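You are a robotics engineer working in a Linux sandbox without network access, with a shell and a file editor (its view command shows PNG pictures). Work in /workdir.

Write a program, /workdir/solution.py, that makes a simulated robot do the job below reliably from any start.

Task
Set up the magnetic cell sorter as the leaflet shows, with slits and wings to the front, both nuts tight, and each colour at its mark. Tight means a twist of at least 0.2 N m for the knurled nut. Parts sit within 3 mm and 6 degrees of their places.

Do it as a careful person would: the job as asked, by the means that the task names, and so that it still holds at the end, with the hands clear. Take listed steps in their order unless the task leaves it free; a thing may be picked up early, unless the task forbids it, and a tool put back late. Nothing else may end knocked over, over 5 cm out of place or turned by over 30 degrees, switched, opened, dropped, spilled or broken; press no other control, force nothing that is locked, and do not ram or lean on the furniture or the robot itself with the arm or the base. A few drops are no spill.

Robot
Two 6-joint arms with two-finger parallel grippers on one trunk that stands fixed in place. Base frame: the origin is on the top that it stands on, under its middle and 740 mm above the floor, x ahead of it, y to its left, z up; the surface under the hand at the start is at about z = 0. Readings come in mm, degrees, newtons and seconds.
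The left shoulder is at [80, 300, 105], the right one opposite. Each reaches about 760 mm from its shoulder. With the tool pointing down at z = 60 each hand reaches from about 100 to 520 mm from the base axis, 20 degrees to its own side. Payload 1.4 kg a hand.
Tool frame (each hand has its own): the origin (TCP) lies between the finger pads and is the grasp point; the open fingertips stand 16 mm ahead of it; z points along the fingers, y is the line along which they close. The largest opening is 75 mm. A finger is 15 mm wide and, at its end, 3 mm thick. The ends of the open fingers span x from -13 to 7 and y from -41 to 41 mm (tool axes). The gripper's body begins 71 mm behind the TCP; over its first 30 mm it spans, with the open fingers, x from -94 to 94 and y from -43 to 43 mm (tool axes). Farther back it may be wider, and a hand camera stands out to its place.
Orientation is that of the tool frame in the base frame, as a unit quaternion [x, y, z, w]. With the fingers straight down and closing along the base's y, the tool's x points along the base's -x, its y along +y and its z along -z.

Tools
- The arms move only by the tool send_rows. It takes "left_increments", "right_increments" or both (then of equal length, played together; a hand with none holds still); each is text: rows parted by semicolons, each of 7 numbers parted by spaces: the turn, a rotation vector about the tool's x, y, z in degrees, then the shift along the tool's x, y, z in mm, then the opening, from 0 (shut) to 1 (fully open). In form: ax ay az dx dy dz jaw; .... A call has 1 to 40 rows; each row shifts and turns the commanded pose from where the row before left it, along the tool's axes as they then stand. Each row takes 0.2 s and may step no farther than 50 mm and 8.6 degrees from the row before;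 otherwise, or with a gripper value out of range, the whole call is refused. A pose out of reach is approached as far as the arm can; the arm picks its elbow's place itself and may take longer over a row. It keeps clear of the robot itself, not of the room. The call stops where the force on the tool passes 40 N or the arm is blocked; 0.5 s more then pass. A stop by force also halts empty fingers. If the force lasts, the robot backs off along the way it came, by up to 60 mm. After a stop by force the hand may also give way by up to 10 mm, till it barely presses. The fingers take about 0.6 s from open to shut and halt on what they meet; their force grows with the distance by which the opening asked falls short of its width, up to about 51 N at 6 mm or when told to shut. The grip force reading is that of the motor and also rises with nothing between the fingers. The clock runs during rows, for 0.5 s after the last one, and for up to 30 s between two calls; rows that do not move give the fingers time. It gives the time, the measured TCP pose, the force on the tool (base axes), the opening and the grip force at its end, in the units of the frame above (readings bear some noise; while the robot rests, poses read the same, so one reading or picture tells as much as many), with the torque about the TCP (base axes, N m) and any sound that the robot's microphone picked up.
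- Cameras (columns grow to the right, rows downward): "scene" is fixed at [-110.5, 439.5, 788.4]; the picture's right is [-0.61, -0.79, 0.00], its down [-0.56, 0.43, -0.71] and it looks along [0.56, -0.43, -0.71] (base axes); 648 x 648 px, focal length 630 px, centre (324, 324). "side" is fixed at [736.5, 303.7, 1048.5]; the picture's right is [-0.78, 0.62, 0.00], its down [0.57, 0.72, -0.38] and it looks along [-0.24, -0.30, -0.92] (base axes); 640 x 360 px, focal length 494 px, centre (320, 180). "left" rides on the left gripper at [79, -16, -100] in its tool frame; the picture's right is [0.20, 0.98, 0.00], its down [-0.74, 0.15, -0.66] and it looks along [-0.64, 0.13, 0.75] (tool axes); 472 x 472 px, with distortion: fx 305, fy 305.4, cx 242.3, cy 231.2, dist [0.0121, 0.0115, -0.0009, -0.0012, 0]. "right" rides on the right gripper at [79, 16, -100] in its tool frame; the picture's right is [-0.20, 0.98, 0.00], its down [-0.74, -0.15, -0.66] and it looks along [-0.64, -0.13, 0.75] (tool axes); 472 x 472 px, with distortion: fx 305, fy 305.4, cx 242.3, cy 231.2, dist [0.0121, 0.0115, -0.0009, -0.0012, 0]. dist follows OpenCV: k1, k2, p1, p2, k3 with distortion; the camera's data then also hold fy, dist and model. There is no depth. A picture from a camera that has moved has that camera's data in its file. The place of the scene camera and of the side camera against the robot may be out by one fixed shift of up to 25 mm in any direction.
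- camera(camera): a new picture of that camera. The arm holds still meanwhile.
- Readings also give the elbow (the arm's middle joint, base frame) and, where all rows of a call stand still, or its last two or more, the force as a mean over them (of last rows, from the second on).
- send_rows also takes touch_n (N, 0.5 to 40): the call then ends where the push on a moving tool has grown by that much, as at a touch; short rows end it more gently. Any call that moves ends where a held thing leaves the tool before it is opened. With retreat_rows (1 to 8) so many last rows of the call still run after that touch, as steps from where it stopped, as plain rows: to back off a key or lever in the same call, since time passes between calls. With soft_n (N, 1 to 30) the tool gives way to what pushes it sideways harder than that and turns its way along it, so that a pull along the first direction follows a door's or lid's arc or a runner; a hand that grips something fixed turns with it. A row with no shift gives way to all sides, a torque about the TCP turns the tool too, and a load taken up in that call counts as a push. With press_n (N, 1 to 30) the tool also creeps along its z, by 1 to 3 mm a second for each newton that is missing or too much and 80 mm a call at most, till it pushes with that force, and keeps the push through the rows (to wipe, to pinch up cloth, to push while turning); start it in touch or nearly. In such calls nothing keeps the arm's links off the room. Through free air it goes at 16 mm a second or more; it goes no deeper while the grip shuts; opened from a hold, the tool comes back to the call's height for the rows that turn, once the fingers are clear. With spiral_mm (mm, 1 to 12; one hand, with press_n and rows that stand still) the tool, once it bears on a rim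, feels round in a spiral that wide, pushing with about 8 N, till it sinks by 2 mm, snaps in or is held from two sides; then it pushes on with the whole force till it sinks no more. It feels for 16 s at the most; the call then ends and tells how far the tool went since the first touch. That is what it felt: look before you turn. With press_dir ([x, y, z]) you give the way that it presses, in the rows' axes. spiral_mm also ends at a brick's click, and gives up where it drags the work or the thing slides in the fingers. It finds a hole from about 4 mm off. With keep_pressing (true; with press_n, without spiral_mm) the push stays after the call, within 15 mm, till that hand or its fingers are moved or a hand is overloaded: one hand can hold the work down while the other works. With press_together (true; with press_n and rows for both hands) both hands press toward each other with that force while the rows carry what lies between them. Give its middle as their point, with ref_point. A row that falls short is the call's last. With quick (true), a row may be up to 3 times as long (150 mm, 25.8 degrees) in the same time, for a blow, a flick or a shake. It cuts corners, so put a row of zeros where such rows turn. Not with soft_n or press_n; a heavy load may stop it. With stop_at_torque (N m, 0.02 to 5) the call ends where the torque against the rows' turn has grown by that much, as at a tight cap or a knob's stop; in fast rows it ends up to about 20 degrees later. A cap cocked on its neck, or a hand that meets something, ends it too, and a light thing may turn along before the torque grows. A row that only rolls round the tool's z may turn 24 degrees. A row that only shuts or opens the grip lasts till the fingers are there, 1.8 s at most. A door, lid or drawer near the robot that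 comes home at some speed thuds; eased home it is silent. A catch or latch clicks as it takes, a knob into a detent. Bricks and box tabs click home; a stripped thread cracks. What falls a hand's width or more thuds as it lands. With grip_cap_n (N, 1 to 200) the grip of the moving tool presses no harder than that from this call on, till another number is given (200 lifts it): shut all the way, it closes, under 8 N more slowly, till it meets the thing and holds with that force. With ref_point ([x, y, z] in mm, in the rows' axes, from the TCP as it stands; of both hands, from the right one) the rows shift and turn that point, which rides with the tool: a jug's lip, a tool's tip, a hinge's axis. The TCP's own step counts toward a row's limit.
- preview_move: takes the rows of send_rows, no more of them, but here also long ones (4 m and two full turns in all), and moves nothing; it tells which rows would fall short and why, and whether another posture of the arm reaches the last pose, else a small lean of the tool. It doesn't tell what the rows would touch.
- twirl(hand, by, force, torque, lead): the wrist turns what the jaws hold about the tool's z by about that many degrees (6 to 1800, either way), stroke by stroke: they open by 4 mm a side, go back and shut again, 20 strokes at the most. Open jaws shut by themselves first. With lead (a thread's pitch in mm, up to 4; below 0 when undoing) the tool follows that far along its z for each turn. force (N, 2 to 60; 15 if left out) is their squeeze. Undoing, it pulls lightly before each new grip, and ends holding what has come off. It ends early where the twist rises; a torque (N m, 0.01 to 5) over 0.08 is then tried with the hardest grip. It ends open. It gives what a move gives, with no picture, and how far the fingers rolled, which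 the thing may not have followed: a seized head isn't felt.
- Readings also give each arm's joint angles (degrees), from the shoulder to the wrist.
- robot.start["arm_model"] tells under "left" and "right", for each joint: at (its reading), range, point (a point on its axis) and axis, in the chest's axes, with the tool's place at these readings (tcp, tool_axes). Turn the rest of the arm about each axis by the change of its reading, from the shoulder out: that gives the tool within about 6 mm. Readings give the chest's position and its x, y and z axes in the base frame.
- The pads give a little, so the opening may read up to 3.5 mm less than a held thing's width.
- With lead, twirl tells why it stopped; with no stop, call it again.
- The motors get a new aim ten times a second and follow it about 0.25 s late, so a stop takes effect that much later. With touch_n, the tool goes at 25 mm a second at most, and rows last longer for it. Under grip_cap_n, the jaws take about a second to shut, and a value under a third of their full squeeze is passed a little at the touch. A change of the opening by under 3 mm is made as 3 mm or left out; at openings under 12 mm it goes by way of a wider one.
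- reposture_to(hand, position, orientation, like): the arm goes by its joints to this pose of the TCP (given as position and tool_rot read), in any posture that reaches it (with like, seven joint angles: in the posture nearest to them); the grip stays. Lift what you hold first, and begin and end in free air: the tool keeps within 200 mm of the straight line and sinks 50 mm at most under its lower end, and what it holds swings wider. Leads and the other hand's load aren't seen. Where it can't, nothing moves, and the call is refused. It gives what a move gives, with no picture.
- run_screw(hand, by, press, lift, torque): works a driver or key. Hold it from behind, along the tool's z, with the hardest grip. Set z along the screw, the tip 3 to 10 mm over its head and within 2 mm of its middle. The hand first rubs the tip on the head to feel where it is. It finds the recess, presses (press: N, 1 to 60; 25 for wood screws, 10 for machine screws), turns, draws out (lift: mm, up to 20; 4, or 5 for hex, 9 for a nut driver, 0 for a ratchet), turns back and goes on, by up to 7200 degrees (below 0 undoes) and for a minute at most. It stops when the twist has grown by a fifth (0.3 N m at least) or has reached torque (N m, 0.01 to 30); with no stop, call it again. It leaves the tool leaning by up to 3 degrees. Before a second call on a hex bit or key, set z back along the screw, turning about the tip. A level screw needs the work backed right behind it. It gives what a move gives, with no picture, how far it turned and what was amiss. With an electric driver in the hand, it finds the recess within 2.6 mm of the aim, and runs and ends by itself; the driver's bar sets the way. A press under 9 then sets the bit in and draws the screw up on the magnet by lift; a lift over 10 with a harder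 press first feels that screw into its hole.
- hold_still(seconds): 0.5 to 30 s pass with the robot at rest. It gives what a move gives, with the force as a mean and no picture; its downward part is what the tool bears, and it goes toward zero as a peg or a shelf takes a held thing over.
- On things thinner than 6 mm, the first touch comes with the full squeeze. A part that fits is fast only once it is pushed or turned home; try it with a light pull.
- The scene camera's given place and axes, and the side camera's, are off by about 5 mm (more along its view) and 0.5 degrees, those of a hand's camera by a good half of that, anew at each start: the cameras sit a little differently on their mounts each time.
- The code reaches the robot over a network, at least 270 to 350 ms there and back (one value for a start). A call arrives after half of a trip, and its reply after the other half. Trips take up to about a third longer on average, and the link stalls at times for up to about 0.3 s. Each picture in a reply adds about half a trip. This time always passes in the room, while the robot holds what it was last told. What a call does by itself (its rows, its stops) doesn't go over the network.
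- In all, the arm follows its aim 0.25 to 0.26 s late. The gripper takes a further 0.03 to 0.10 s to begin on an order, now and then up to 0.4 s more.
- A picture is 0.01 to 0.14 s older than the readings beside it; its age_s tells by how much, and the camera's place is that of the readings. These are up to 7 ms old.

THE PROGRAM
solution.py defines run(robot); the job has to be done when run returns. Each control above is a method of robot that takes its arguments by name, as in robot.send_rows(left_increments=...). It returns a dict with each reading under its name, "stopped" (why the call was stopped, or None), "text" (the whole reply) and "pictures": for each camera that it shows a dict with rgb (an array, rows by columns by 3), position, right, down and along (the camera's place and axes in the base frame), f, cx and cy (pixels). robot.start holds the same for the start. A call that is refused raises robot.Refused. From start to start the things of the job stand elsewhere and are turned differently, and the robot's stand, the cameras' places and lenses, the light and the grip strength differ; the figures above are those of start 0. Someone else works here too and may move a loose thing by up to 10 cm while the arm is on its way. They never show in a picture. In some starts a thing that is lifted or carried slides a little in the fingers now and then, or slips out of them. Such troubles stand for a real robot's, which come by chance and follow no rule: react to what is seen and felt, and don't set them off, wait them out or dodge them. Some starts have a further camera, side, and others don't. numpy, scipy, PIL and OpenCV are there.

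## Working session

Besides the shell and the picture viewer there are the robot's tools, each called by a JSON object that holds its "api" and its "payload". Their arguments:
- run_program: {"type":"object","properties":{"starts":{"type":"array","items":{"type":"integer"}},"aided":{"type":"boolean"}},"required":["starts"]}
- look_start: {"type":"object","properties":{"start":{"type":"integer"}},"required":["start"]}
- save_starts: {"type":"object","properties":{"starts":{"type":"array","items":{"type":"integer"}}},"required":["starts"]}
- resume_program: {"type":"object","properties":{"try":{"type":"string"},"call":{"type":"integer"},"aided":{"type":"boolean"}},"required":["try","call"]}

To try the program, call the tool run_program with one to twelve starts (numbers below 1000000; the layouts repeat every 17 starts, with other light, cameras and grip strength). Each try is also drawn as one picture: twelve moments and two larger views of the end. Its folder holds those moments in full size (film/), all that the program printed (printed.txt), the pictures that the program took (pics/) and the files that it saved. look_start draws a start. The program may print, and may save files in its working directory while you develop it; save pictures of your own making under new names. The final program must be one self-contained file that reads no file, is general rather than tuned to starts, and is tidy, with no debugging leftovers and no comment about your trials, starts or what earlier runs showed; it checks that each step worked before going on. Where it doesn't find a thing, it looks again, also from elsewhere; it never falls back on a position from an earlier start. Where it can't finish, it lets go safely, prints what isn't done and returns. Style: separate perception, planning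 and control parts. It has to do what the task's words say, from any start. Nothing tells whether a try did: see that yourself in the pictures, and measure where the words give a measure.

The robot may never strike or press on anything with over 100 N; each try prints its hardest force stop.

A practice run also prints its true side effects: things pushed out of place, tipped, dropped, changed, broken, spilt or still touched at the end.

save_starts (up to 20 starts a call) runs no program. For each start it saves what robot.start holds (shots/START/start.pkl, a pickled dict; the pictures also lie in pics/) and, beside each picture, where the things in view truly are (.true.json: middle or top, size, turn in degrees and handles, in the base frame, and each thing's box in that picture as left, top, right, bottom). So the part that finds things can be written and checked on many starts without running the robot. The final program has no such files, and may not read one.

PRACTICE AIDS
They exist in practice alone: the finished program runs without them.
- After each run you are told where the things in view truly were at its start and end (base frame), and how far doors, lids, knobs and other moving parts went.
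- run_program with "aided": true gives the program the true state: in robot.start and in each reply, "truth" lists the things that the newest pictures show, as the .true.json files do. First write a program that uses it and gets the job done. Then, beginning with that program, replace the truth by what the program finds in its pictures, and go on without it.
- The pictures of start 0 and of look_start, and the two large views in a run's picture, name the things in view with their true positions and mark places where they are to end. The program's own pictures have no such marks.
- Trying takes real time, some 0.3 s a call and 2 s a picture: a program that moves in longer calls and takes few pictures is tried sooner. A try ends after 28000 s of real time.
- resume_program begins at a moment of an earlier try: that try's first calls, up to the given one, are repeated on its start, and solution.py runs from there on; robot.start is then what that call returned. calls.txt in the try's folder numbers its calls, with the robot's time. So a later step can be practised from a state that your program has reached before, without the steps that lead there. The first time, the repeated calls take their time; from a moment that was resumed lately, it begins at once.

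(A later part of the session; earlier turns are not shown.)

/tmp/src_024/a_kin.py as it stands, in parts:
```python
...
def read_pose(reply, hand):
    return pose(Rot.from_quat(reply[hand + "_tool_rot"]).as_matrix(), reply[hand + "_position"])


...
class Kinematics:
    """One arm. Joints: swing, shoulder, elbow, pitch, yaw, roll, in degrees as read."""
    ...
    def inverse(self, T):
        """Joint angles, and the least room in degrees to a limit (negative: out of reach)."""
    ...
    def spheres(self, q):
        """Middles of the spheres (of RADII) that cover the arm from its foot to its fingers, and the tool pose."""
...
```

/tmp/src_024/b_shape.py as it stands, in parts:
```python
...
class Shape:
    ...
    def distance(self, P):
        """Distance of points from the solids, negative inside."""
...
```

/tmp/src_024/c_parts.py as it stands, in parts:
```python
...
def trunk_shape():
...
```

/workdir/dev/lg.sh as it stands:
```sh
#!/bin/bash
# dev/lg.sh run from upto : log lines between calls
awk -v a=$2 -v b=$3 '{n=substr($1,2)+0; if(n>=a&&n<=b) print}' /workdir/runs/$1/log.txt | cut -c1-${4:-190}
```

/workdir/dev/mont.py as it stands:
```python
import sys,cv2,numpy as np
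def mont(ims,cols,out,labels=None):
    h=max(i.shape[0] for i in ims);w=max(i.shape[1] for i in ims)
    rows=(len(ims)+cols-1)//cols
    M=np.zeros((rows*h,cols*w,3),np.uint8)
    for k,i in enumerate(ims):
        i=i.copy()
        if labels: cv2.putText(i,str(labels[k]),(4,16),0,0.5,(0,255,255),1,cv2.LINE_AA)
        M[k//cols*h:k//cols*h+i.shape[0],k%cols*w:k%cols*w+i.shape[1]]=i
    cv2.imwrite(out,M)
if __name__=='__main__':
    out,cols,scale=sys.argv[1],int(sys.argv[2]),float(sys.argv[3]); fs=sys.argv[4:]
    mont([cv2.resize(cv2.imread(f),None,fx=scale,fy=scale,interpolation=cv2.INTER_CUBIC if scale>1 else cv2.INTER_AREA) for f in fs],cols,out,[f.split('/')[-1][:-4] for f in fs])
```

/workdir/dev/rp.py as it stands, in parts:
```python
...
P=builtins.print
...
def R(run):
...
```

```bash
cd /workdir && cat > /tmp/a.py <<'EOF'
exec(open('/workdir/dev/rp.py').read())
L=R('024_start17')
for n in (820,821,823,824,825,828,829):
    nm,kw,r=L[n];P(n,nm,{k:(v[:160] if isinstance(v,str) else v) for k,v in kw.items()})
    P('   ',[l[:330] for l in r.get('text',r.get('refused','')).split('\n') if 'reach' in l or 'joint' in l[:14] or 'position' in l[:15]])
EOF
OMP_NUM_THREADS=1 python /tmp/a.py; sed -n 95,220p src/a_kin.py
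```

```text
820 send_rows {'left_increments': '0.118 -0.860 -0.782 -2.392 -1.138 0.646 0.493;-0.860 -1.383 1.205 -13.325 -1.962 -1.392 0.493;-1.486 -2.686 2.489 -26.498 -4.319 -2.580 0.493;-1.975 -4.540 3.63'}
    ['left_position: [75.6, -150.4, 73.8]', 'left_joint angles: [80.9, 22.3, 0.0, 93.7, 36.0, 60.8, -41.6]', 'right_position: [307.5, -303.9, 435.3]', 'right_joint angles: [0.2, -10.1, 0.0, 45.5, 86.5, 91.6, -0.2]', "left joints allow a turn about the tool's z of: [70.0, -160.0]", 'chest position: [0.1, 0.1, 105.0]']
821 camera {'camera': 'left'}
    []
823 send_rows {'left_increments': '-0.795 0.201 0.281 -0.957 -2.650 -4.466 0.493;0.119 0.120 -0.257 2.709 0.245 5.210 0.493;-0.029 -0.059 -0.080 1.781 0.491 7.677 0.493;-0.212 -0.098 -0.200 3.679'}
    ['left_position: [68.4, -161.0, 43.1]', 'left_joint angles: [82.0, 25.6, 0.0, 96.7, 28.5, 61.3, -39.7]', "left hand out of reach, approached as far as the arm can: row 6 (row 6: the arm would meet the robot's body; short by 11.0 mm and 0.0 degrees)", 'right_position: [307.5, -303.9, 435.3]', 'right_joint angles: [0.2, -10.1, 0.0, 45.5, 86.5, 91.6, -0.2]', "left joints allow a turn about the tool's z of: [0.0, -70.0]", 'chest position: [0.1, 0.1, 105.0]']
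824 send_rows {'left_increments': '-0.314 -0.429 0.068 -4.305 -2.580 3.795 0.493'}
    ['left_position: [67.7, -161.1, 43.4]', 'left_joint angles: [82.2, 25.5, 0.0, 96.7, 28.4, 61.3, -39.6]', "left hand out of reach, approached as far as the arm can: row 1 (row 1: the arm would meet the robot's body; short by 6.0 mm and 0.0 degrees)", 'right_position: [307.5, -303.9, 435.3]', 'right_joint angles: [0.2, -10.1, 0.0, 45.4, 86.5, 91.6, -0.2]', "left joints allow a turn about the tool's z of: [0.0, -70.0]", 'chest position: [0.1, 0.1, 105.0]']
825 send_rows {'left_increments': '-0.628 -0.924 0.463 -8.514 -1.160 -0.855 0.493;-0.132 -0.202 0.168 -3.215 0.641 -5.959 0.493;0.190 -0.173 0.049 -3.397 -0.240 -8.688 0.493;0.000 0.013 0.001 -4.'}
    ['left_position: [67.7, -161.0, 43.3]', 'left_joint angles: [82.2, 25.6, 0.0, 96.7, 28.4, 61.3, -39.6]', "left hand out of reach, approached as far as the arm can: row 1 (row 1: the arm would meet the robot's body; short by 9.0 mm and 1.0 degrees)", 'right_position: [307.4, -303.9, 435.3]', 'right_joint angles: [0.2, -10.1, 0.0, 45.4, 86.5, 91.6, -0.2]', "left joints allow a turn about the tool's z of: [0.0, -70.0]", 'chest position: [0.1, 0.1, 105.0]']
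828 reposture_to {'hand': 'left', 'position': [67.7, -161.0, 43.3], 'orientation': [0.8493780573720203, 0.40117856420044784, -0.3121389327444881, 0.14206323221063238]}
    ['left_position: [68.4, -161.4, 43.6]', 'left_joint angles: [82.1, 25.5, 0.0, 96.7, 28.4, 61.3, -39.6]', 'right_position: [307.4, -303.9, 435.3]', 'right_joint angles: [0.2, -10.1, 0.0, 45.4, 86.5, 91.6, -0.2]', 'chest position: [0.1, 0.1, 105.0]']
829 send_rows {'left_increments': '-1.102 -0.763 -0.146 -7.617 0.543 -1.533 1.000;-1.356 1.696 -1.531 -5.449 4.827 -15.738 1.000;-2.214 3.679 -2.957 -6.510 5.869 -30.579 1.000;-2.115 3.447 -2.688'}
    ['left_position: [67.7, -161.3, 43.1]', 'left_joint angles: [82.2, 25.6, 0.0, 96.7, 28.4, 61.3, -39.6]', "left hand out of reach, approached as far as the arm can: row 1 (row 1: the arm would meet the robot's body; short by 7.0 mm and 1.0 degrees)", 'right_position: [307.4, -303.9, 435.3]', 'right_joint angles: [0.2, -10.1, 0.0, 45.4, 86.5, 91.6, -0.2]', "left joints allow a turn about the tool's z of: [0.0, -90.0]", 'chest position: [0.1, 0.1, 105.0]']


def adjoint(T):
    """Carries a small motion (mm, degrees) from the frame T to the frame that T is given in."""
    A = np.zeros((6, 6))
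    A[:3, :3] = A[3:, 3:] = T[:3, :3]
    x, y, z = np.radians(T[:3, 3])
    A[:3, 3:] = np.array([[0, -z, y], [z, 0, -x], [-y, x, 0]]) @ T[:3, :3]
    return A


def yaw_of(T):
    return float(np.degrees(np.arctan2(T[1, 0] - T[0, 1], T[0, 0] + T[1, 1])))


def read_pose(reply, hand):
    return pose(Rot.from_quat(reply[hand + "_tool_rot"]).as_matrix(), reply[hand + "_position"])


def tool_rot(heading, tilt):
    """Tool axes with level jaws, the fingers leaning from straight down toward the heading."""
    return axis_rot(2, heading) @ axis_rot(1, 180.0 - np.asarray(tilt, float))


def blend(A, B, s):
    return pose(A[:3, :3] @ from_rotvec(s * rotvec(A[:3, :3].T @ B[:3, :3])),
                (1 - s) * A[:3, 3] + s * B[:3, 3])


def planar(P):
    """Places on the table are also written as complex numbers, and turns as those of length one."""
    return P[..., 0] + 1j * P[..., 1]


def spatial(place, z=0.0):
    return np.stack(np.broadcast_arrays(np.real(place), np.imag(place), z), -1)


def lying_at(place, turn):
    return pose(axis_rot(2, np.angle(turn, deg=True)), spatial(place))


# -------------------------------------------------------------- kinematics

class Kinematics:
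    """One arm. Joints: swing, shoulder, elbow, pitch, yaw, roll, in degrees as read."""

    SHOULDER_OUT, UPPER, FORE, FORE_BEND = 20.0, 264.03, 252.24, 13.76
    WRIST, HAND, CRANK = 74.0, 166.3, 44.0
    LOW = np.array([-148.0, -88.0, 30.0, -88.0, 20.0, -118.0])
    HIGH = np.array([173.0, 118.0, 172.0, 88.0, 160.0, 118.0])
    STRETCH = np.array([0.0, 0.0, 8.0, 0.0, 0.0, 0.0])      # how much straighter the elbow may be for coarse work

    def __init__(self, hand):
        self.sign = 1.0 if hand == "right" else -1.0
        self.root = np.array([60.0, -300.0 * self.sign, 105.0])

    def chain(self, q):
        """Shoulder, elbow, pitch joint and yaw joint as points, and the tool pose."""
        q = np.asarray(q, float)
        swing = axis_rot(2, self.sign * q[..., 0])
        shoulder = self.root + self.SHOULDER_OUT * swing[..., :, 0]
        elbow = shoulder + self.UPPER * (swing @ axis_rot(1, q[..., 1]))[..., :, 2]
        pitch = elbow + self.FORE * (swing @ axis_rot(1, q[..., 1] + q[..., 2] - self.FORE_BEND))[..., :, 2]
        R = swing @ axis_rot(1, q[..., 1] + q[..., 2] + q[..., 3])
        yaw = pitch + self.WRIST * R[..., :, 2]
        R = R @ axis_rot(0, self.sign * (q[..., 4] - 90.0)) @ axis_rot(2, self.sign * q[..., 5])
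        return shoulder, elbow, pitch, yaw, pose(R, yaw + self.HAND * R[..., :, 2] + self.CRANK * R[..., :, 0])

    def forward(self, q):
        return self.chain(q)[4]

    def axes(self, q):
        """A point on each joint's axis, the axes' directions, and the tool pose."""
        shoulder, elbow, pitch, yaw, T = self.chain(q)
        level = axis_rot(2, self.sign * q[0])[:, 1]
        across = np.cross(level, (yaw - pitch) / self.WRIST)
        return (np.array([self.root, shoulder, elbow, pitch, yaw, yaw]),
                np.array([self.sign * UP, level, level, level, self.sign * across, self.sign * T[:3, 2]]), T)

    def gravity(self, q, load=0.0):
        """Torque of the arm's weight and of a load (kg) about each joint, in N m."""
        at, along, T = self.axes(q)
        middles = np.array([(at[1] + at[2]) / 2, (at[2] + at[3]) / 2, (at[3] + 3 * at[4]) / 4,
                            apply(T, (-40.0, 0.0, -106.0)), T[:3, 3]])
        borne = np.array([1.47, 0.98, 0.47, 1.0, load]) * (np.array([1, 2, 3, 5, 5]) >= np.arange(6)[:, None])
        lever = borne @ middles - borne.sum(1)[:, None] * at
        return 9.81e-3 * (lever[:, 0] * along[:, 1] - lever[:, 1] * along[:, 0])

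    def inverse(self, T):
        """Joint angles, and the least room in degrees to a limit (negative: out of reach)."""
        R = T[..., :3, :3]
        w = T[..., :3, 3] - self.HAND * R[..., :, 2] - self.CRANK * R[..., :, 0] - self.root
        swing = np.degrees(np.arctan2(w[..., 1], w[..., 0]))
        L = axis_rot(2, -swing) @ R
        total = np.degrees(np.arctan2(L[..., 0, 2], L[..., 2, 2]))
        total = np.where(total < -45.0, total + 360.0, total)
        yaw = -np.degrees(np.arcsin(np.clip(L[..., 1, 2], -1, 1)))
        roll = np.degrees(np.arctan2(L[..., 1, 0], L[..., 1, 1]))
        r = np.hypot(w[..., 0], w[..., 1]) - self.SHOULDER_OUT - self.WRIST * np.sin(np.radians(total))
        h = w[..., 2] - self.WRIST * np.cos(np.radians(total))
        d = np.hypot(r, h)
        bend = np.arccos(np.clip((d * d - self.UPPER ** 2 - self.FORE ** 2) / (2 * self.UPPER * self.FORE), -1, 1))
        shoulder = np.degrees(np.arctan2(r, h) - np.arctan2(self.FORE * np.sin(bend), self.UPPER + self.FORE * np.cos(bend)))
        elbow = np.degrees(bend) + self.FORE_BEND
        q = np.stack([self.sign * swing, shoulder, elbow, total - shoulder - elbow,
                      90.0 + self.sign * yaw, self.sign * roll], -1)
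        return q, self.room(q)

    def room(self, q):
        return np.minimum(q - self.LOW, self.HIGH - q).min(-1)

    RADII = np.array([50, 55, 42, 42, 42, 42, 50, 45, 40, 40, 40, 40, 42, 38, 42, 33, 33, 48, 48, 30, 22, 22.0])
    STATIC, LIMB, WRIST_ON = slice(0, 6), slice(2, 17), slice(13, None)

    def spheres(self, q):
        """Middles of the spheres (of RADII) that cover the arm from its foot to its fingers, and the tool pose."""
        shoulder, elbow, pitch, yaw, T = self.chain(q)
        level = axis_rot(2, self.sign * np.asarray(q)[..., 0])[..., :, 1]
        bend = elbow + 0.057 * (pitch - elbow) + 0.231 * np.cross(pitch - elbow, level)
        motor = yaw + 68.0 * np.cross(yaw - pitch, level) / self.WRIST
        hand = np.array([(-44, 0, -135), (-44, 0, -100), (-41, -32, -72), (-41, 32, -72), (-12, 0, -20),
                         (35, 9 * self.sign, -121), (86, 17.5 * self.sign, -108)], float)
        points = ([shoulder * (1, 1, 0.35)] + [shoulder + s * (elbow - shoulder) for s in np.linspace(0, 1, 6)]
                  + [bend + s * (pitch - bend) for s in np.linspace(0, 1, 6)] + [yaw, motor])
        return np.concatenate([np.stack(points, -2), carry(T, hand)], -2), T
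```

```bash
cd /workdir && cat src/g_room.py
```

```text
# ------------------------------------------------------- planning: free room

@lru_cache(maxsize=None)
def hand_points(hand, width):
    """Points on the fingers, the rail and the camera's cube (tool frame), each with a radius that fills the gaps."""
    solids, fingers, rail = gripper_shape(width).solids, Shape(), Shape()
    for k in (0, 2):
        fingers.hull(solids[k][0])
    for k in (1, 3, 4):
        rail.hull(solids[k][0])
    side = 1.0 if hand == "right" else -1.0
    axes = unit([(-0.2 * side, 0.98, 0), (-0.74, -0.15 * side, -0.66), (-0.64, -0.13 * side, 0.75)])
    cube = np.mgrid[-1:2, -1:2, -1:2].reshape(3, -1).T @ (11.5 * axes) + (86, 17.5 * side, -108)
    rod = np.linspace((-10, 2 * side, -133), (76, 16 * side, -110), 7)[:, None] + [(0, -6, 5), (0, 6, 5)]
    fine, coarse = fingers.skin(7.0), np.vstack([rail.skin(14.0), cube, rod.reshape(-1, 3)])
    return np.vstack([fine, coarse]), np.repeat([0.0, 5.0], [len(fine), len(coarse)])


class Room:
    """A map of how high things stand on the table, which tells how near a posture of an arm comes to them."""

    CELL, CORNER, CELLS = 2.0, np.array([-200.0, -800.0]), (620, 720)
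    LEVELS = np.array([2.0, 4.0, 8.0, 14.0, 22.0, 34.0, 46.0, 58.0, 70.0])
    FAR, OWN, APART = 22.0, 9.0, np.repeat([6.0, 20.0], [2, 20])

    def __init__(self, world, without=(), reserved=()):
        self.world = world
        self.height = np.full(self.CELLS, -100.0, np.float32)
        standing = [(t.shape, t.pose()) for t in world.known() if t not in without and not t.held]
        for shape, T in [(trunk_shape(), np.eye(4)), *standing, *reserved]:
            self.paint(shape, T)
        self.fence = ConvexHull(world.ground[:, :2]).equations
        maps, grown = [self.height], 0.0
        for level in self.LEVELS:
            n = int(round((level - grown) / self.CELL))
            y, x = np.ogrid[-n:n + 1, -n:n + 1]
            maps.append(cv2.dilate(maps[-1], (x * x + y * y <= n * n + 0.6 * n).astype(np.uint8)))
            grown = level
        self.maps = np.stack(maps, -1)

    def cell(self, P):
        at = ((P[..., :2] - self.CORNER) / self.CELL + 0.5).astype(int)
        return at[..., 0].clip(0, self.CELLS[0] - 1), at[..., 1].clip(0, self.CELLS[1] - 1)

    def paint(self, shape, T):
        for corners, planes in shape.solids:
            P, normals = apply(T, corners), planes[:, :3] @ T[:3, :3].T
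            (i0, j0), (i1, j1) = self.cell(P.min(0)), self.cell(P.max(0))
            xy = np.stack(np.mgrid[i0:i1 + 1, j0:j1 + 1], -1) * self.CELL + self.CORNER
            rest = 0.5 - (xy @ normals[:, :2].T + planes[:, 3] - normals @ T[:3, 3])
            up = normals[:, 2] >= 0
            z = rest / np.where(up, normals[:, 2] + 1e-6, normals[:, 2] - 1e-6)
            top, bottom = z[..., up].min(-1), np.where(up, P[:, 2].min(), z).max(-1)
            part = self.height[i0:i1 + 1, j0:j1 + 1]
            np.maximum(part, np.where(top >= bottom, top, -100.0), out=part)

    def gaps(self, P, radii=0.0, levels=slice(0, 7)):
        """The least gap between each list of spheres and the things."""
        above = P[..., 2:] - self.maps[self.cell(P)][..., levels]
        return (np.minimum(above, np.append(0.0, self.LEVELS)[levels]).max(-1) - radii).min(-1)

    def lets_pass(self, shape, track):
        """Whether a shape that slides along a track comes no nearer to the things than it starts, or than 4 mm."""
        gaps = self.gaps(carry(track, shape.skin(10.0) * (1, 1, 0)))
        return bool((gaps >= min(gaps[0], 4.0)).all())

    def clearance(self, hand, q, width, cargo=None, floor=0.0, alone=False):
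        """The least gap, FAR at most, between the arm in each posture and anything else.

        `cargo` are points of a held thing in the tool frame; `floor` is added to gaps to the bare table;
        with `alone` the other arm is taken to make way.
        """
        arm, other = self.world.arms[hand], self.world.arms[other_than(hand)]
        radii = arm.kin.RADII
        balls, T = arm.kin.spheres(q)
        balls, (points, girth) = apply(arm.foot, balls), hand_points(hand, int(width))
        if cargo is not None:
            points, girth = np.vstack([points, cargo]), np.append(girth, np.full(len(cargo), 2.0))
        points = carry(arm.foot @ T, points)
        limb = balls[..., arm.kin.LIMB, :]
        gap = np.minimum(self.gaps(points, girth), self.gaps(limb, radii[arm.kin.LIMB], slice(5, None)))
        gap = np.minimum(gap, np.minimum(points[..., 2].min(-1) + floor, (limb[..., 2] - radii[arm.kin.LIMB]).min(-1)))
        beyond = (balls[..., :2] @ self.fence[:, :2].T + self.fence[:, 2]).max(-1) + radii
        gap = np.minimum(gap, self.FAR - beyond.max(-1))
        theirs = apply(other.foot, other.kin.spheres(other.true_joints())[0])[:2 if alone else None]
        wide = (radii + self.APART)[:len(theirs)]
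        gap = np.minimum(gap, self.between(balls, radii, theirs, wide))
        own, front = balls[..., arm.kin.STATIC, :], arm.kin.WRIST_ON
        gap = np.minimum(gap, self.between(balls[..., front, :], radii[front], own, radii[arm.kin.STATIC] + self.OWN))
        if cargo is not None:
            some = points[..., -len(cargo)::len(cargo) // 25 + 1, :]
            gap = np.minimum(gap, self.between(some, np.zeros(1), theirs, wide))
            gap = np.minimum(gap, self.between(some, np.zeros(1), own, radii[arm.kin.STATIC]))
        return np.minimum(gap, self.FAR)

    @staticmethod
    def between(A, a, B, b):
        apart = np.linalg.norm(A[..., :, None, :] - B[..., None, :, :], axis=-1)
        return (apart - a[:, None] - b).min((-1, -2))


class Router:
    """Finds a way for an arm through free room, as corners of a path in joint angles."""

    LEVER = np.array([7.0, 7.0, 6.0, 4.0, 3.5, 2.5])
    BACKWARD = np.array([(0, -8, 0, 0, 0, 0), (0, -16, 4, 0, 0, 0), (0, -16, 22, 0, 0, 0), (0, -30, 25, 0, 0, 0),
                         (0, -10, 10, -15, 0, 0), (0, -28, 0, 0, 0, 0), (0, -50, 50, 10, 0, 0), (0, 5, -25, 10, 0, 0),
                         (0, 0, -15, 0, 0, 0)], float)
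    UPWARD = np.array([(0, 30), (0, 70), (0, 120), (-15, 70), (-20, 140), (-35, 190)], float)

    def __init__(self, room, hand, width, cargo=None):
        self.room, self.hand, self.width, self.cargo = room, hand, width, cargo
        self.arm, self.rng = room.world.arms[hand], np.random.default_rng(0)

    def gap(self, q):
        return self.room.clearance(self.hand, q, self.width, self.cargo)

    @classmethod
    def length(cls, a, b):
        return np.linalg.norm((np.asarray(b) - a) * cls.LEVER, axis=-1)

    def free(self, a, b):
        """Whether a straight piece keeps the wanted gap, less near the two ends of the whole way."""
        for step in (45.0, 9.0):
            q = np.linspace(a, b, int(self.length(a, b) / step) + 2)
            least = np.min([gap - 3.0 + 0.12 * self.length(end, q) for end, gap in self.ends], 0)
            if (self.gap(q) < np.minimum(least, self.wanted)).any():
                return False
        return True

    def raised(self, q):
        """Postures with the hand higher or drawn back from where it is at q."""
        T = self.arm.kin.forward(q)
        up = pose(T[:3, :3] @ axis_rot(1, self.UPWARD[:, 0]), T[:3, 3] + self.UPWARD[:, 1:] * UP)
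        return [*(q + self.BACKWARD), *self.arm.kin.inverse(up)[0]]

    def find(self, start, goal):
        """The corners after the start, or None."""
        self.ends = [(q, self.gap(q)) for q in (start, goal)]
        for self.wanted in (18.0, 11.0, 5.0, 3.0):
            way = self.search(start, goal)
            if way is not None:
                return way
        return None

    def search(self, start, goal):
        if self.free(start, goal):
            return [goal]
        nodes = [start, goal] + self.raised(start) + self.raised(goal) + self.raised((start + goal) / 2)
        blocked = {(0, 1)}
        for _ in range(3):
            nodes = np.array(nodes)
            usable = (self.arm.kin.room(nodes) > 3) & (self.gap(nodes) > 3)
            cost = self.length(nodes[:, None], nodes[None]) + 60.0
            cost[2:][~usable[2:]] = cost[:, 2:][:, ~usable[2:]] = np.inf
            checked = set()
            for _ in range(150):
                for i, j in blocked:
                    cost[i, j] = cost[j, i] = np.inf
                before = dijkstra(np.where(np.isfinite(cost), cost, 0), indices=1, return_predecessors=True)[1]
                if before[0] < 0:
                    break
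                way = [0]
                while way[-1] != 1:
                    way.append(before[way[-1]])
                for edge in zip(way, way[1:]):
                    if edge not in checked and not self.free(*nodes[list(edge)]):
                        blocked.add(edge)
                        break
                    checked.add(edge)
                else:
                    return list(nodes[way[1:]])
            share = self.rng.uniform(-0.1, 1.1, (25, 1))
            more = start + share * (goal - start) + self.rng.normal((0, -15, 0, 0, 0, 0), (18, 18, 22, 22, 20, 30), (25, 6))
            nodes = list(nodes) + list(more)
        return None
```

```bash
cd /workdir && cat src/c_parts.py | sed -n 1,170p; grep -l "robot's body" runs/*/replies.pkl; cat > /tmp/a.py <<'EOF'
exec(open('/workdir/dev/rp.py').read())
L=R('024_start17');k=Kinematics('left')
for n in (820,823,824):
    q=k.inverse(read_pose(L[n][2],'left'))[0];b,T=k.spheres(q);d=trunk_shape().distance(b)-k.RADII;P(q,d.round(0));P(b[d.argmin()])
    o=Kinematics('right');ob=o.spheres(o.inverse(read_pose(L[n][2],'right'))[0])[0];D=np.linalg.norm(b[:,None]-ob[None],axis=-1)-k.RADII[:,None]-k.RADII;P('other',D.min(),np.unravel_index(D.argmin(),D.shape))
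EOF
OMP_NUM_THREADS=1 python /tmp/a.py
```

```text
# ------------------------------------------------------ the sorter's parts
# Each part's frame has its origin in the middle of its underside, z up and the front toward -y.

COLOURS = ("green", "orange", "blue", "yellow")
PITCH, HOLDER_PITCH = 40.0, 44.0
HOLDER_FLOOR = {"tube": 4.0, "column": 5.0}
BASE_TOP, FRAME_TOP, SEAT_Y = 12.0, 18.4, -2.5
BAR_HOLE_Y, BAR_SLOT_Y = 10.0, -3.0
POST_X, POST_Y, POST_SHOULDER, POST_TOP = 98.0, 10.4, 112.0, 154.0
RACK_TOP, BAR_TOP, NUT_TOP, TUBE_TOP, COLUMN_TOP, STRAINER_TOP = 36.0, 30.0, 16.0, 75.0, 94.0, 28.0
COLUMN_NECK, STRAINER_NECK, TUBE_SEAT, NUT_START = 45.0, 11.3, 5.5, 148.7
COLUMN_FACET = 36.0         # a column's barrel has ten flats; one pair faces its front and back


def slot_x(index, pitch=PITCH):
    return (index - 1.5) * pitch


def holder_slot(kind, index):
    """Where a tube or a column stands in its holder."""
    return pose(p=(slot_x(index, HOLDER_PITCH), 0, HOLDER_FLOOR[kind]))


def stand_shape(order=COLOURS):
    s = Shape()
    s.order = order
    s.box((-117.3, -56.7, 0), (117.3, 56.7, BASE_TOP), "dark", foot=0)
    for i, colour in enumerate(order):
        s.patch((slot_x(i) - 12.3, -48.1), (slot_x(i) + 12.3, -33.5), BASE_TOP + 0.2, colour)
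    for x in (-POST_X, POST_X):
        s.drum(x, POST_Y, BASE_TOP, POST_SHOULDER, 6.9, "any", 0.5, top=0.6, foot=0)
        s.drum(x, POST_Y, POST_SHOULDER, POST_TOP, 3.9, "any", 0.5, top=0, foot=0)
    s.patch((-83.8, -26.1), (83.8, 21.2), FRAME_TOP, "light", 0.5)
    s.patch((-79.8, -22.1), (79.8, 17.2), FRAME_TOP, "dark", 0.5)
    return s


def rack_shape():
    s = Shape()
    s.box((-78.1, -18.6, 0), (78.1, 18.6, RACK_TOP), "red", trim=3)
    for i in range(4):
        s.ring(slot_x(i), 0, RACK_TOP, 6.4, "dark")
    return s


def bar_shape():
    s = Shape()
    s.box((-111.2, -17.3, 0), (111.2, 17.3, BAR_TOP), "purple")
    for x in (-POST_X, POST_X):
        s.ring(x, BAR_HOLE_Y, BAR_TOP, 4.3, "dark")
    for i in range(4):
        s.patch((slot_x(i) - 4.5, BAR_SLOT_Y - 4.5), (slot_x(i) + 4.5, BAR_SLOT_Y + 4.5), BAR_TOP, "dark", sides="xXY")
    return s


def nut_shape():
    s = Shape()
    s.drum(0, 0, 5.0, NUT_TOP, 12.7, "brass")
    s.drum(0, 0, 0, 5.0, 8.5, "brass", 0.4, top=0)
    s.ring(0, 0, NUT_TOP, 4.0, "dark")
    return s


def tube_shape(colour):
    s = Shape()
    s.drum(0, 0, 41.6, 69.3, 5.9, colour, top=0)
    s.ring(0, 0, 69.3, 5.9, colour, front="wall", out=UP)
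    s.drum(0, 0, 0, TUBE_TOP, 5.4)
    return s


def column_shape():
    s = Shape()
    s.drum(0, 0, COLUMN_NECK, COLUMN_TOP - 1.5, 7.8, "any", 0.6, top=0, foot=0.5)
    s.drum(0, 0, COLUMN_TOP - 1.5, COLUMN_TOP, 8.8)
    s.ring(0, 0, COLUMN_TOP - 1.5, 8.8, "dark", 0.6, front="wall", back=-UP, out=-UP)
    s.ring(0, 0, COLUMN_TOP, 8.8, "any", 0.4, front=UP, back="wall")
    s.drum(0, 0, 12.0, COLUMN_NECK, 3.85, "dark", top=0, foot=0)
    s.drum(0, 0, 0.0, 6.0, 1.15, "dark", top=0, foot=0)
    s.hull([(x, y, z) for x in (-1.4, 1.4) for y, z in ((0, 11), (0, COLUMN_NECK), (-19.8, COLUMN_NECK), (-19.8, 23))])
    for side in (-1, 1):
        flank, end = (side, 0, 0), (0, -1, 0)
        for front, back in ((flank, end), (end, flank)):
            s.line((1.4 * side, -19.8, 23), (1.4 * side, -19.8, COLUMN_NECK), (side, -1, 0), "any", front, back, 0.6)
    return s


def strainer_shape(colour):
    s = Shape()
    s.drum(0, 0, STRAINER_NECK, STRAINER_TOP, 10.8, colour, foot=0.5)
    s.drum(0, 0, 0, STRAINER_NECK, 5.1, colour, 0.5, top=0)
    return s


def holder_shape(y0, y1, top, holes=False):
    s = Shape()
    s.box((-87.8, y0, 0), (87.8, y1, top))
    s.patch((-87.8, y0), (87.8, y1), top, "light")
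    for i in range(4 if holes else 0):
        s.ring(slot_x(i, HOLDER_PITCH), 0, top, 6.5, "dark", 2.0)
    return s


def on_leaflet(x, up):
    """A place on the leaflet's face, from its distances along and up that face."""
    return np.array([x, 0.5 * up, 2.5 + 0.866 * up])


def leaflet_shape():
    s = Shape()
    s.STEP = 7.0
    s.hull([(x, y, z) for x in (-209, 209) for y, z in ((0, 0), (0, 2.4), (150.5, 263), (191, 0))])
    face, up, along = np.array([0, -0.866, 0.5]), np.array([0, 0.5, 0.866]), np.array([1.0, 0, 0])
    for (x0, u0), (x1, u1), tone, weight in (((-209, 0), (209, 301), "light", 0.7), ((72, 15), (193, 77), "dark", 2.0)):
        for a, b, out in (((x0, u0), (x1, u0), -up), ((x0, u1), (x1, u1), up),
                          ((x0, u0), (x0, u1), -along), ((x1, u0), (x1, u1), along)):
            s.line(on_leaflet(*a), on_leaflet(*b), out, tone, front=face, weight=weight)
    return s


# ------------------------------------------------------- the robot's shape

@lru_cache(maxsize=None)
def gripper_shape(width):
    """The gripper's solids and its fingers' outline, in the tool frame."""
    s = Shape()
    s.STEP = 1.5
    knuckle = [(6, 0, -12), (-22, 0, -12), (6, 7.7, -12), (-22, 7.7, -12)]
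    tip = knuckle + [(6, 0, 15.3), (-7.5, 0, 15.3), (6, 3, 15.3), (-7.5, 3, 15.3)]
    root = knuckle + [(7, 23, -48), (9, 25, -70), (9, 3, -70), (-64, 3, -70), (-64, 25, -70)]
    for side in (-1, 1):
        at = lambda *points: (np.array(points, float) + (0, width / 2, 0)) * (1, side, 1)
        out = np.array([0.0, side, 0.0])
        s.hull(at(*tip))
        s.hull(at(*root))
        s.line(*at((5.58, 2.84, 15.13), (5.49, 7.66, -11.75)), out, "dark", trim=2)
        s.line(*at((5.49, 7.66, -11.75), (5.95, 21.13, -45)), out, "dark", trim=4)
        s.line(*at((-7.03, -0.28, 15.13), (-57.6, 2.64, -42)), -out, "dark", trim=4)
        s.line(*at((5.58, 0.9, 15.13), (5.58, 1.8, 15.13)), UP, "dark", weight=3, trim=0)
    s.box((-87, -max(45, width / 2 + 33), -90), (5, max(45, width / 2 + 33), -62))
    s.drum(-44, 0, -166, -90, 31)
    return s


@lru_cache(maxsize=None)
def trunk_shape():
    s = Shape()
    s.drum(0, 0, 0, 45, 60)
    s.box((-160, -45, 0), (40, 45, 700))
    for y in (-300, 300):
        s.box((22, y - 102, 0), (98, y + 102, 6))
    return s


def limb_shape(kin, q):
    """The arm from its foot to the wrist, generously."""
    shoulder, elbow, pitch, yaw, T = kin.chain(q)
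    joints = [kin.root * (1, 1, 0), shoulder, elbow, pitch, yaw, apply(T, (-kin.CRANK, 0, -130))]
    ball = 48.0 * unit([(x, y, z) for x in (-1, 0, 1) for y in (-1, 0, 1) for z in (-1, 0, 1) if (x + y + z) % 2])
    s = Shape()
    for a, b in zip(joints, joints[1:]):
        s.hull(np.vstack([a + ball, b + ball]))
    return s
runs/021_start3/replies.pkl
runs/024_start17/replies.pkl
[ 80.92  22.44  93.57  36.15  60.76 -41.66] [-19.  44. 106. 153. 134. 114.  86.  65.  26.  17.  24.  31.  36.  45.  69.  37.  51.  27.  68.  61.  75.  88.]
[ 63.16 280.25  36.75]
other 47.72100695884319 (np.int64(18), np.int64(1))
[ 82.07  25.61  96.6   28.58  61.26 -39.73] [-19.  44. 105. 148. 125. 103.  72.  45.   9.  14.  20.  26.  30.  39.  77.  43.  60.  37.  70.  30.  67.  70.]
[ 62.76 280.19  36.75]
other 29.89017989062927 (np.int64(18), np.int64(1))
[ 82.18  25.5   96.73  28.39  61.36 -39.6 ] [-19.  44. 105. 148. 126. 103.  73.  46.  10.  14.  19.  25.  29.  38.  77.  43.  60.  37.  71.  30.  66.  70.]
[ 62.72 280.19  36.75]
other 29.867837492628553 (np.int64(18), np.int64(1))
```

View /workdir/runs/024_start17/film.png

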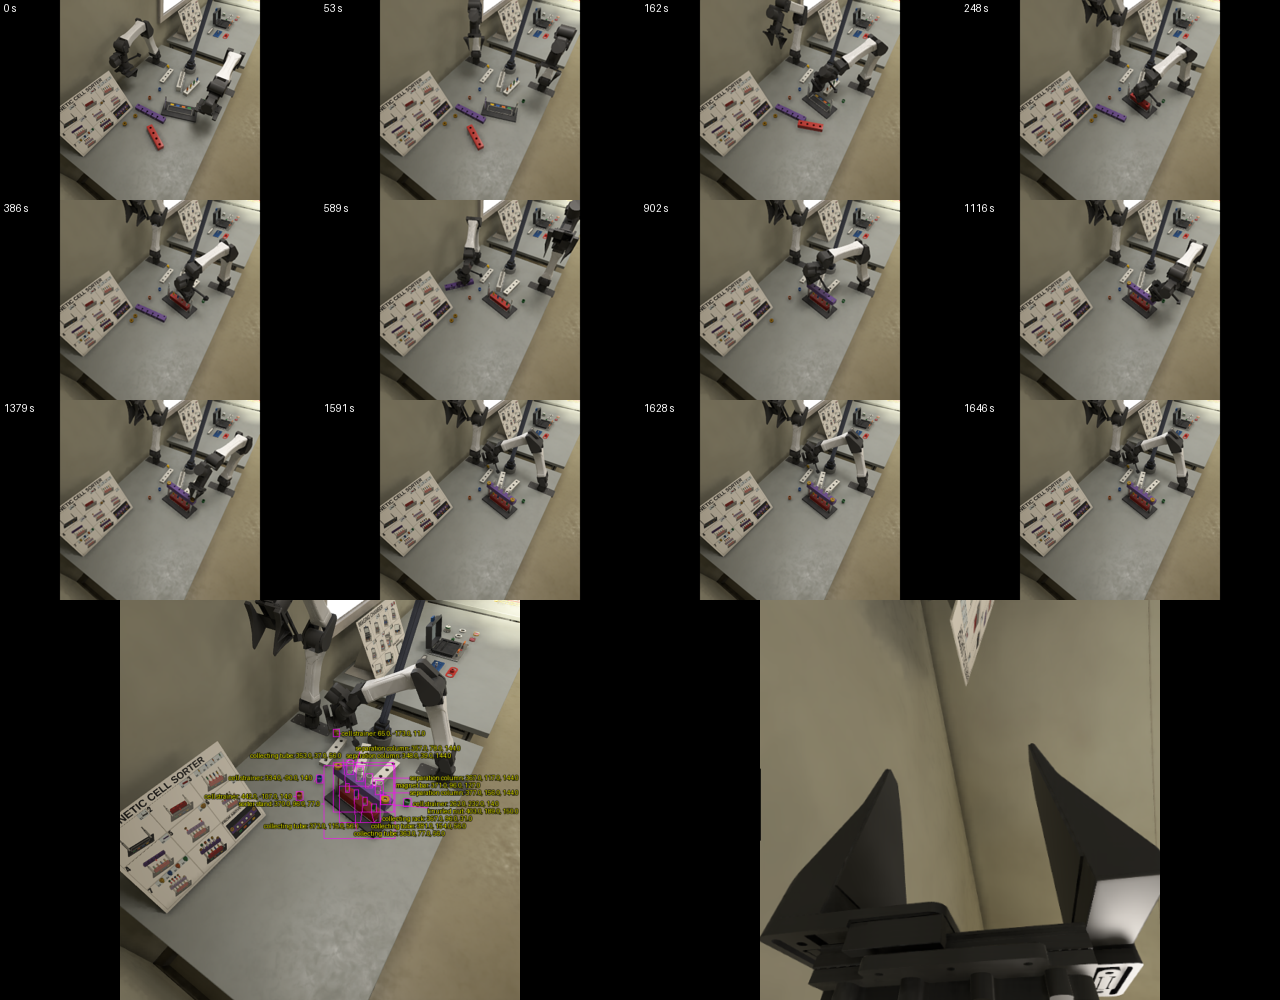

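```bash
cd /workdir && echo == 31; dev/lg.sh 024_start31 285 345 200 | grep -v "look s\|unsettled"; dev/lg.sh 024_start31 480 515 200 | grep -v "look s\|unsettled" | tail -22
```

```text
== 31
[286 567s]   look left seen 12 missed ['nut'] | bar True err(6 2 0) yaw -0 stand True err(7 1 0) yaw -0
[290 573s]   look left seen 7 missed [] | bar True err(6 2 -0) yaw -0 stand True err(7 1 0) yaw -0
[292 579s]   look left seen 3 missed ['nut'] | bar True err(6 2 0) yaw -0 stand None err(7 1 0) yaw -0
[292 579s]  locate nut True (603 -124 -0) yaw -0 up 1.00 err(9 2 -3) TILT 37
[292 579s] >> Taking the bar.
[292 579s]  grasp right bar (468 9 15) tilt 30 grip (2 0 20) q (33 44 69 46 68 -42)
[295 591s]   look right seen 2 missed [] | bar True err(5 0 0) yaw -0 stand None err(7 1 0) yaw -0
[298 597s]   shut 35.9
[304 605s]   look right seen 3 missed [] | bar True err(6 2 0) yaw -0 stand True err(7 1 0) yaw -0 (7.6 -0.0 20.2)
[318 625s]   lower True (0.5 -0.3 0.8 0.0 0.1 0.1) F (4 0 -1) q (8 1 104 47 84 -9)
[322 630s]   look right seen 3 missed ['bar', 'nut'] | bar False err(8 2 0) yaw -0 stand True err(7 1 0) yaw -0
[324 632s]   look right seen 4 missed [] | bar True err(7 2 -1) yaw -0 stand True err(7 1 0) yaw -0
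[326 637s]   look right seen 8 missed [] | bar True err(7 2 -1) yaw 0 stand True err(7 1 0) yaw -0
[326 637s] >> Taking the nut.
[326 637s]  grasp right nut (603 -124 8) tilt 30 grip (-5 -1 19) q (18 54 53 44 91 3)
[328 642s]   look right seen 2 missed ['nut'] | nut False err(9 2 -3) TILT 37 stand None err(7 1 0) yaw -0 (603.2 -124.3 -0.0)
[328 642s] >> Trouble: the nut is not where it was expected.
[334 651s]   look right seen 3 missed [] | nut None err(10 1 -3) TILT 37 stand None err(6 1 0) yaw -0 (603.8 -124.7 -0.0)
[337 661s]   look left seen 2 missed ['nut'] | nut False err(10 1 -3) TILT 37 stand None err(6 1 0) yaw -0 (603.8 -124.7 -0.0)
[337 661s]  locate nut True (594 -123 6) yaw -6 up 0.73 err(5 2 1) TILT 37
[337 661s] >> Taking the nut.
[337 661s]  grasp right nut (576 -131 8) tilt 30 grip (-4 -2 19) q (17 47 67 38 83 -11)
[340 674s]   look right seen 5 missed [] | nut True err(-18 -5 -3) TILT 37 stand True err(6 1 0) yaw -0 (576.0 -130.9 -0.1)
[344 680s]   shut 25.9
[480 972s]   shut 25.4
[488 990s]   wrench False 0.07
[491 993s]   look right seen 5 missed [] | nut True err(-82 -91 138) TILT 45 stand None err(7 1 0) yaw -0 (-97.6 10.2 141.4)
[494 1001s]   shut 25.7
[501 1016s]   wrench True 0.65
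[504 1018s]   look right seen 3 missed [] | nut True err(-82 -91 138) TILT 45 stand None err(7 1 0) yaw -0 (-97.6 10.3 141.1)
[505 1021s] >> Trouble: no nut can be brought to its seat.
[511 1033s]   look right seen 5 missed [] | nut True err(-82 -90 138) TILT 45 stand True err(6 1 0) yaw -0 (-97.5 10.1 141.1)
[513 1039s]   look right seen 9 missed [] | nut True err(-82 -90 138) TILT 45 stand True err(6 1 0) yaw -0 (-97.5 10.1 141.0)
[513 1039s]  locate nut True (514 -216 141) yaw -161 up 1.00 err(-82 -90 138) TILT 45
[513 1039s] >> Trouble: no nut can be brought to its seat.
```

```bash
cd /workdir && echo == 32; dev/lg.sh 024_start32 18 120 200 | grep -v "look s\|unsettled" | head -40; echo ...; dev/lg.sh 024_start32 120 565 200 | grep  ">>\|grasp\|rake\|scraped\|locate" | tail -42
```

```text
== 32
[32 63s] survey: unknown [] stand err(1 -2 0) yaw -0 rack err(1 -1 -0) yaw 0 bar err(1 -1 0) yaw 0 lying []
[32 63s] >> Drawing the bar nearer.
[32 63s]  rake right bar tip tilt 47 (727 -12) -168 -> (696 -25) -157
[34 88s]   look right seen 2 missed [] | bar True err(1 -1 0) yaw 0 stand None err(2 -2 0) yaw -0
[37 93s] STOP stopped in row 2 (right hand): the arm was blocked (hand on something outside); the commanded pose is now the measured one
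[38 96s] STOP stopped in row 8 (right hand): the arm was blocked (hand on something outside); the commanded pose is now the measured one
[38 96s] >> Trouble: stopped in row 8 (right hand): the arm was blocked (hand on something outside); the commanded pose is now the measured one.
[46 107s]   look right seen 2 missed ['bar'] | bar False err(30 18 0) yaw -6 stand None err(1 -1 0) yaw -0
[49 117s]   look left seen 4 missed [] | bar True err(38 12 -0) yaw 0 stand None err(1 -1 0) yaw -0
[49 117s]  locate bar True (735 -17 -0) yaw -162 up 1.00 err(38 12 -0) yaw 0
[49 117s] >> Drawing the bar nearer.
[49 117s]  rake left bar tip tilt 62 (735 -17) -162 -> (682 -15) -178
[51 126s]   look left seen 1 missed [] | bar None err(38 12 -0) yaw 0 stand None err(1 -1 0) yaw -0
[54 132s] STOP stopped in row 3 (left hand): the arm was blocked (hand on something outside); the commanded pose is now the measured one
[56 134s]   look left seen 1 missed ['bar'] | bar False err(46 2 -0) yaw -4 stand None err(1 -2 0) yaw -0
[57 136s]   scraped (735 -17) -162 err(63 1 -0) yaw 2 F (-1 0 -1)
[63 143s]   look left seen 0 missed [] | bar None err(63 1 -0) yaw 2 stand None err(1 -1 0) yaw -0
[66 153s]   look right seen 0 missed [] | bar None err(63 1 -0) yaw 2 stand None err(1 -1 0) yaw -0
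[66 153s]  locate bar True (669 -18 0) yaw -164 up 1.00 err(-3 -0 0) yaw -0
[66 153s] >> Setting the rack aside.
[66 153s]  grasp left rack (520 93 18) tilt 25 grip (2 0 29) q (21 49 58 60 69 -54)
[69 171s]   look left seen 6 missed [] | rack True err(0 -0 -0) yaw 0 stand True err(1 -1 0) yaw -0
[74 179s]   shut 38.0
[76 182s]  lay rack (410 70) yaw -160
[78 186s]   look left seen 4 missed [] | rack True err(1 -2 -1) yaw -0 stand True err(1 -1 0) yaw -0 (8.3 0.3 27.7)
[85 196s]   look left seen 4 missed [] | rack True err(-0 -1 -0) yaw -0 stand True err(1 -1 0) yaw -0
[85 196s] >> Moving the stand.
[85 196s]  tow right (98+10.4j) (399 -69) 179 -> (415 -94) -163
[85 196s]  grasp right stand (399 -69 77) tilt 28 grip (98 10 98) q (42 -3 116 40 89 -0)
[88 209s]   look right seen 9 missed [] | stand True err(1 -1 0) yaw -0
[93 216s]   shut 13.7
[97 224s]   drag miss (0.2 9.1 -1.0 3.3 -10.1 -3.3) F (-22 -5 4)
[104 233s]   look right seen 8 missed [] | stand True err(1 0 0) yaw -0
[106 237s]   look right seen 5 missed [] | stand True err(1 -0 0) yaw -0
[106 237s]  locate stand True (407 -106 0) yaw -160 up 1.00 err(1 -0 0) yaw -0
[106 237s] >> Moving the stand.
[106 237s]  tow left (98+10.4j) (407 -106) -160 -> (380 -172) -135
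[106 237s]  grasp left stand (407 -106 77) tilt 50 grip (98 10 72) q (53 28 93 15 62 -25)
[109 251s]   look left seen 2 missed [] | stand True err(1 0 0) yaw -0
[112 256s]   shut 13.7
...
[126 284s]  locate stand True (407 -191 0) yaw -148 up 1.00 err(2 -0 0) yaw 0
[152 342s]  locate leaflet True (721 -188 0) yaw -179 up 1.00 
[152 342s] >> Taking the rack.
[152 342s]  grasp right rack (411 72 18) tilt 15 grip (21 0 29) q (48 49 56 62 97 27)
[173 380s] >> Taking the green tube.
[173 380s]  grasp right green tube (196 161 42) tilt 30 grip (-2 -1 62) q (78 35 73 52 112 47)
[197 417s] >> Taking the orange tube.
[197 417s]  grasp right orange tube (282 181 42) tilt 35 grip (-0 -3 62) q (61 41 66 46 67 -36)
[203 427s] >> Trouble: the hand has met something on its way to the grip.
[211 437s]  locate orange tube True (282 180 4) yaw 13 up 1.00 err(1 0 -0)
[211 437s] >> Taking the orange tube.
[211 437s]  grasp right orange tube (282 180 42) tilt 30 grip (-2 -1 62) q (69 46 56 56 109 37)
[236 475s] >> Taking the blue tube.
[236 475s]  grasp right blue tube (153 152 42) tilt 20 grip (-1 -1 63) q (79 34 74 53 92 6)
[261 513s] >> Taking the yellow tube.
[261 513s]  grasp left yellow tube (239 171 42) tilt 44 grip (-3 -1 62) q (58 -15 135 56 133 84)
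[287 557s] >> Taking the bar.
[287 557s]  grasp right bar (673 -14 15) tilt 44 grip (43 -0 20) q (27 59 50 28 97 8)
[294 574s] >> Trouble: the hand has met something on its way to the grip.
[303 588s]  locate bar True (673 -14 0) yaw -164 up 1.00 err(1 4 0) yaw 0
[303 588s] >> Taking the bar.
[303 588s]  grasp right bar (673 -14 15) tilt 44 grip (43 -0 20) q (27 59 50 28 97 8)
[334 636s] >> Taking the nut.
[334 636s]  grasp right nut (572 -77 8) tilt 40 grip (-6 3 18) q (31 54 55 49 124 54)
[340 647s] >> Trouble: the hand has met something on its way to the grip.
[349 666s]  locate nut True (631 -123 -0) yaw -0 up 1.00 err(-47 6 -0)
[349 666s] >> Taking the nut.
[349 666s]  grasp right nut (631 -123 8) tilt 40 grip (-6 2 18) q (22 55 54 38 112 30)
[377 718s] >> Tightening the nut.
[542 1040s] >> Drawing the nut nearer.
[542 1040s]  rake right nut tip tilt 47 (680 -124) 0 -> (640 -130) 0
[552 1056s]   scraped (649 -130) 0 err(34 5 -3) TILT 45 F (-8 -2 -1)
[561 1076s]  locate nut True (613 -130 5) yaw -12 up 0.70 err(4 4 -1) TILT 45
[561 1076s] >> Trouble: no nut can be brought to its seat.
```

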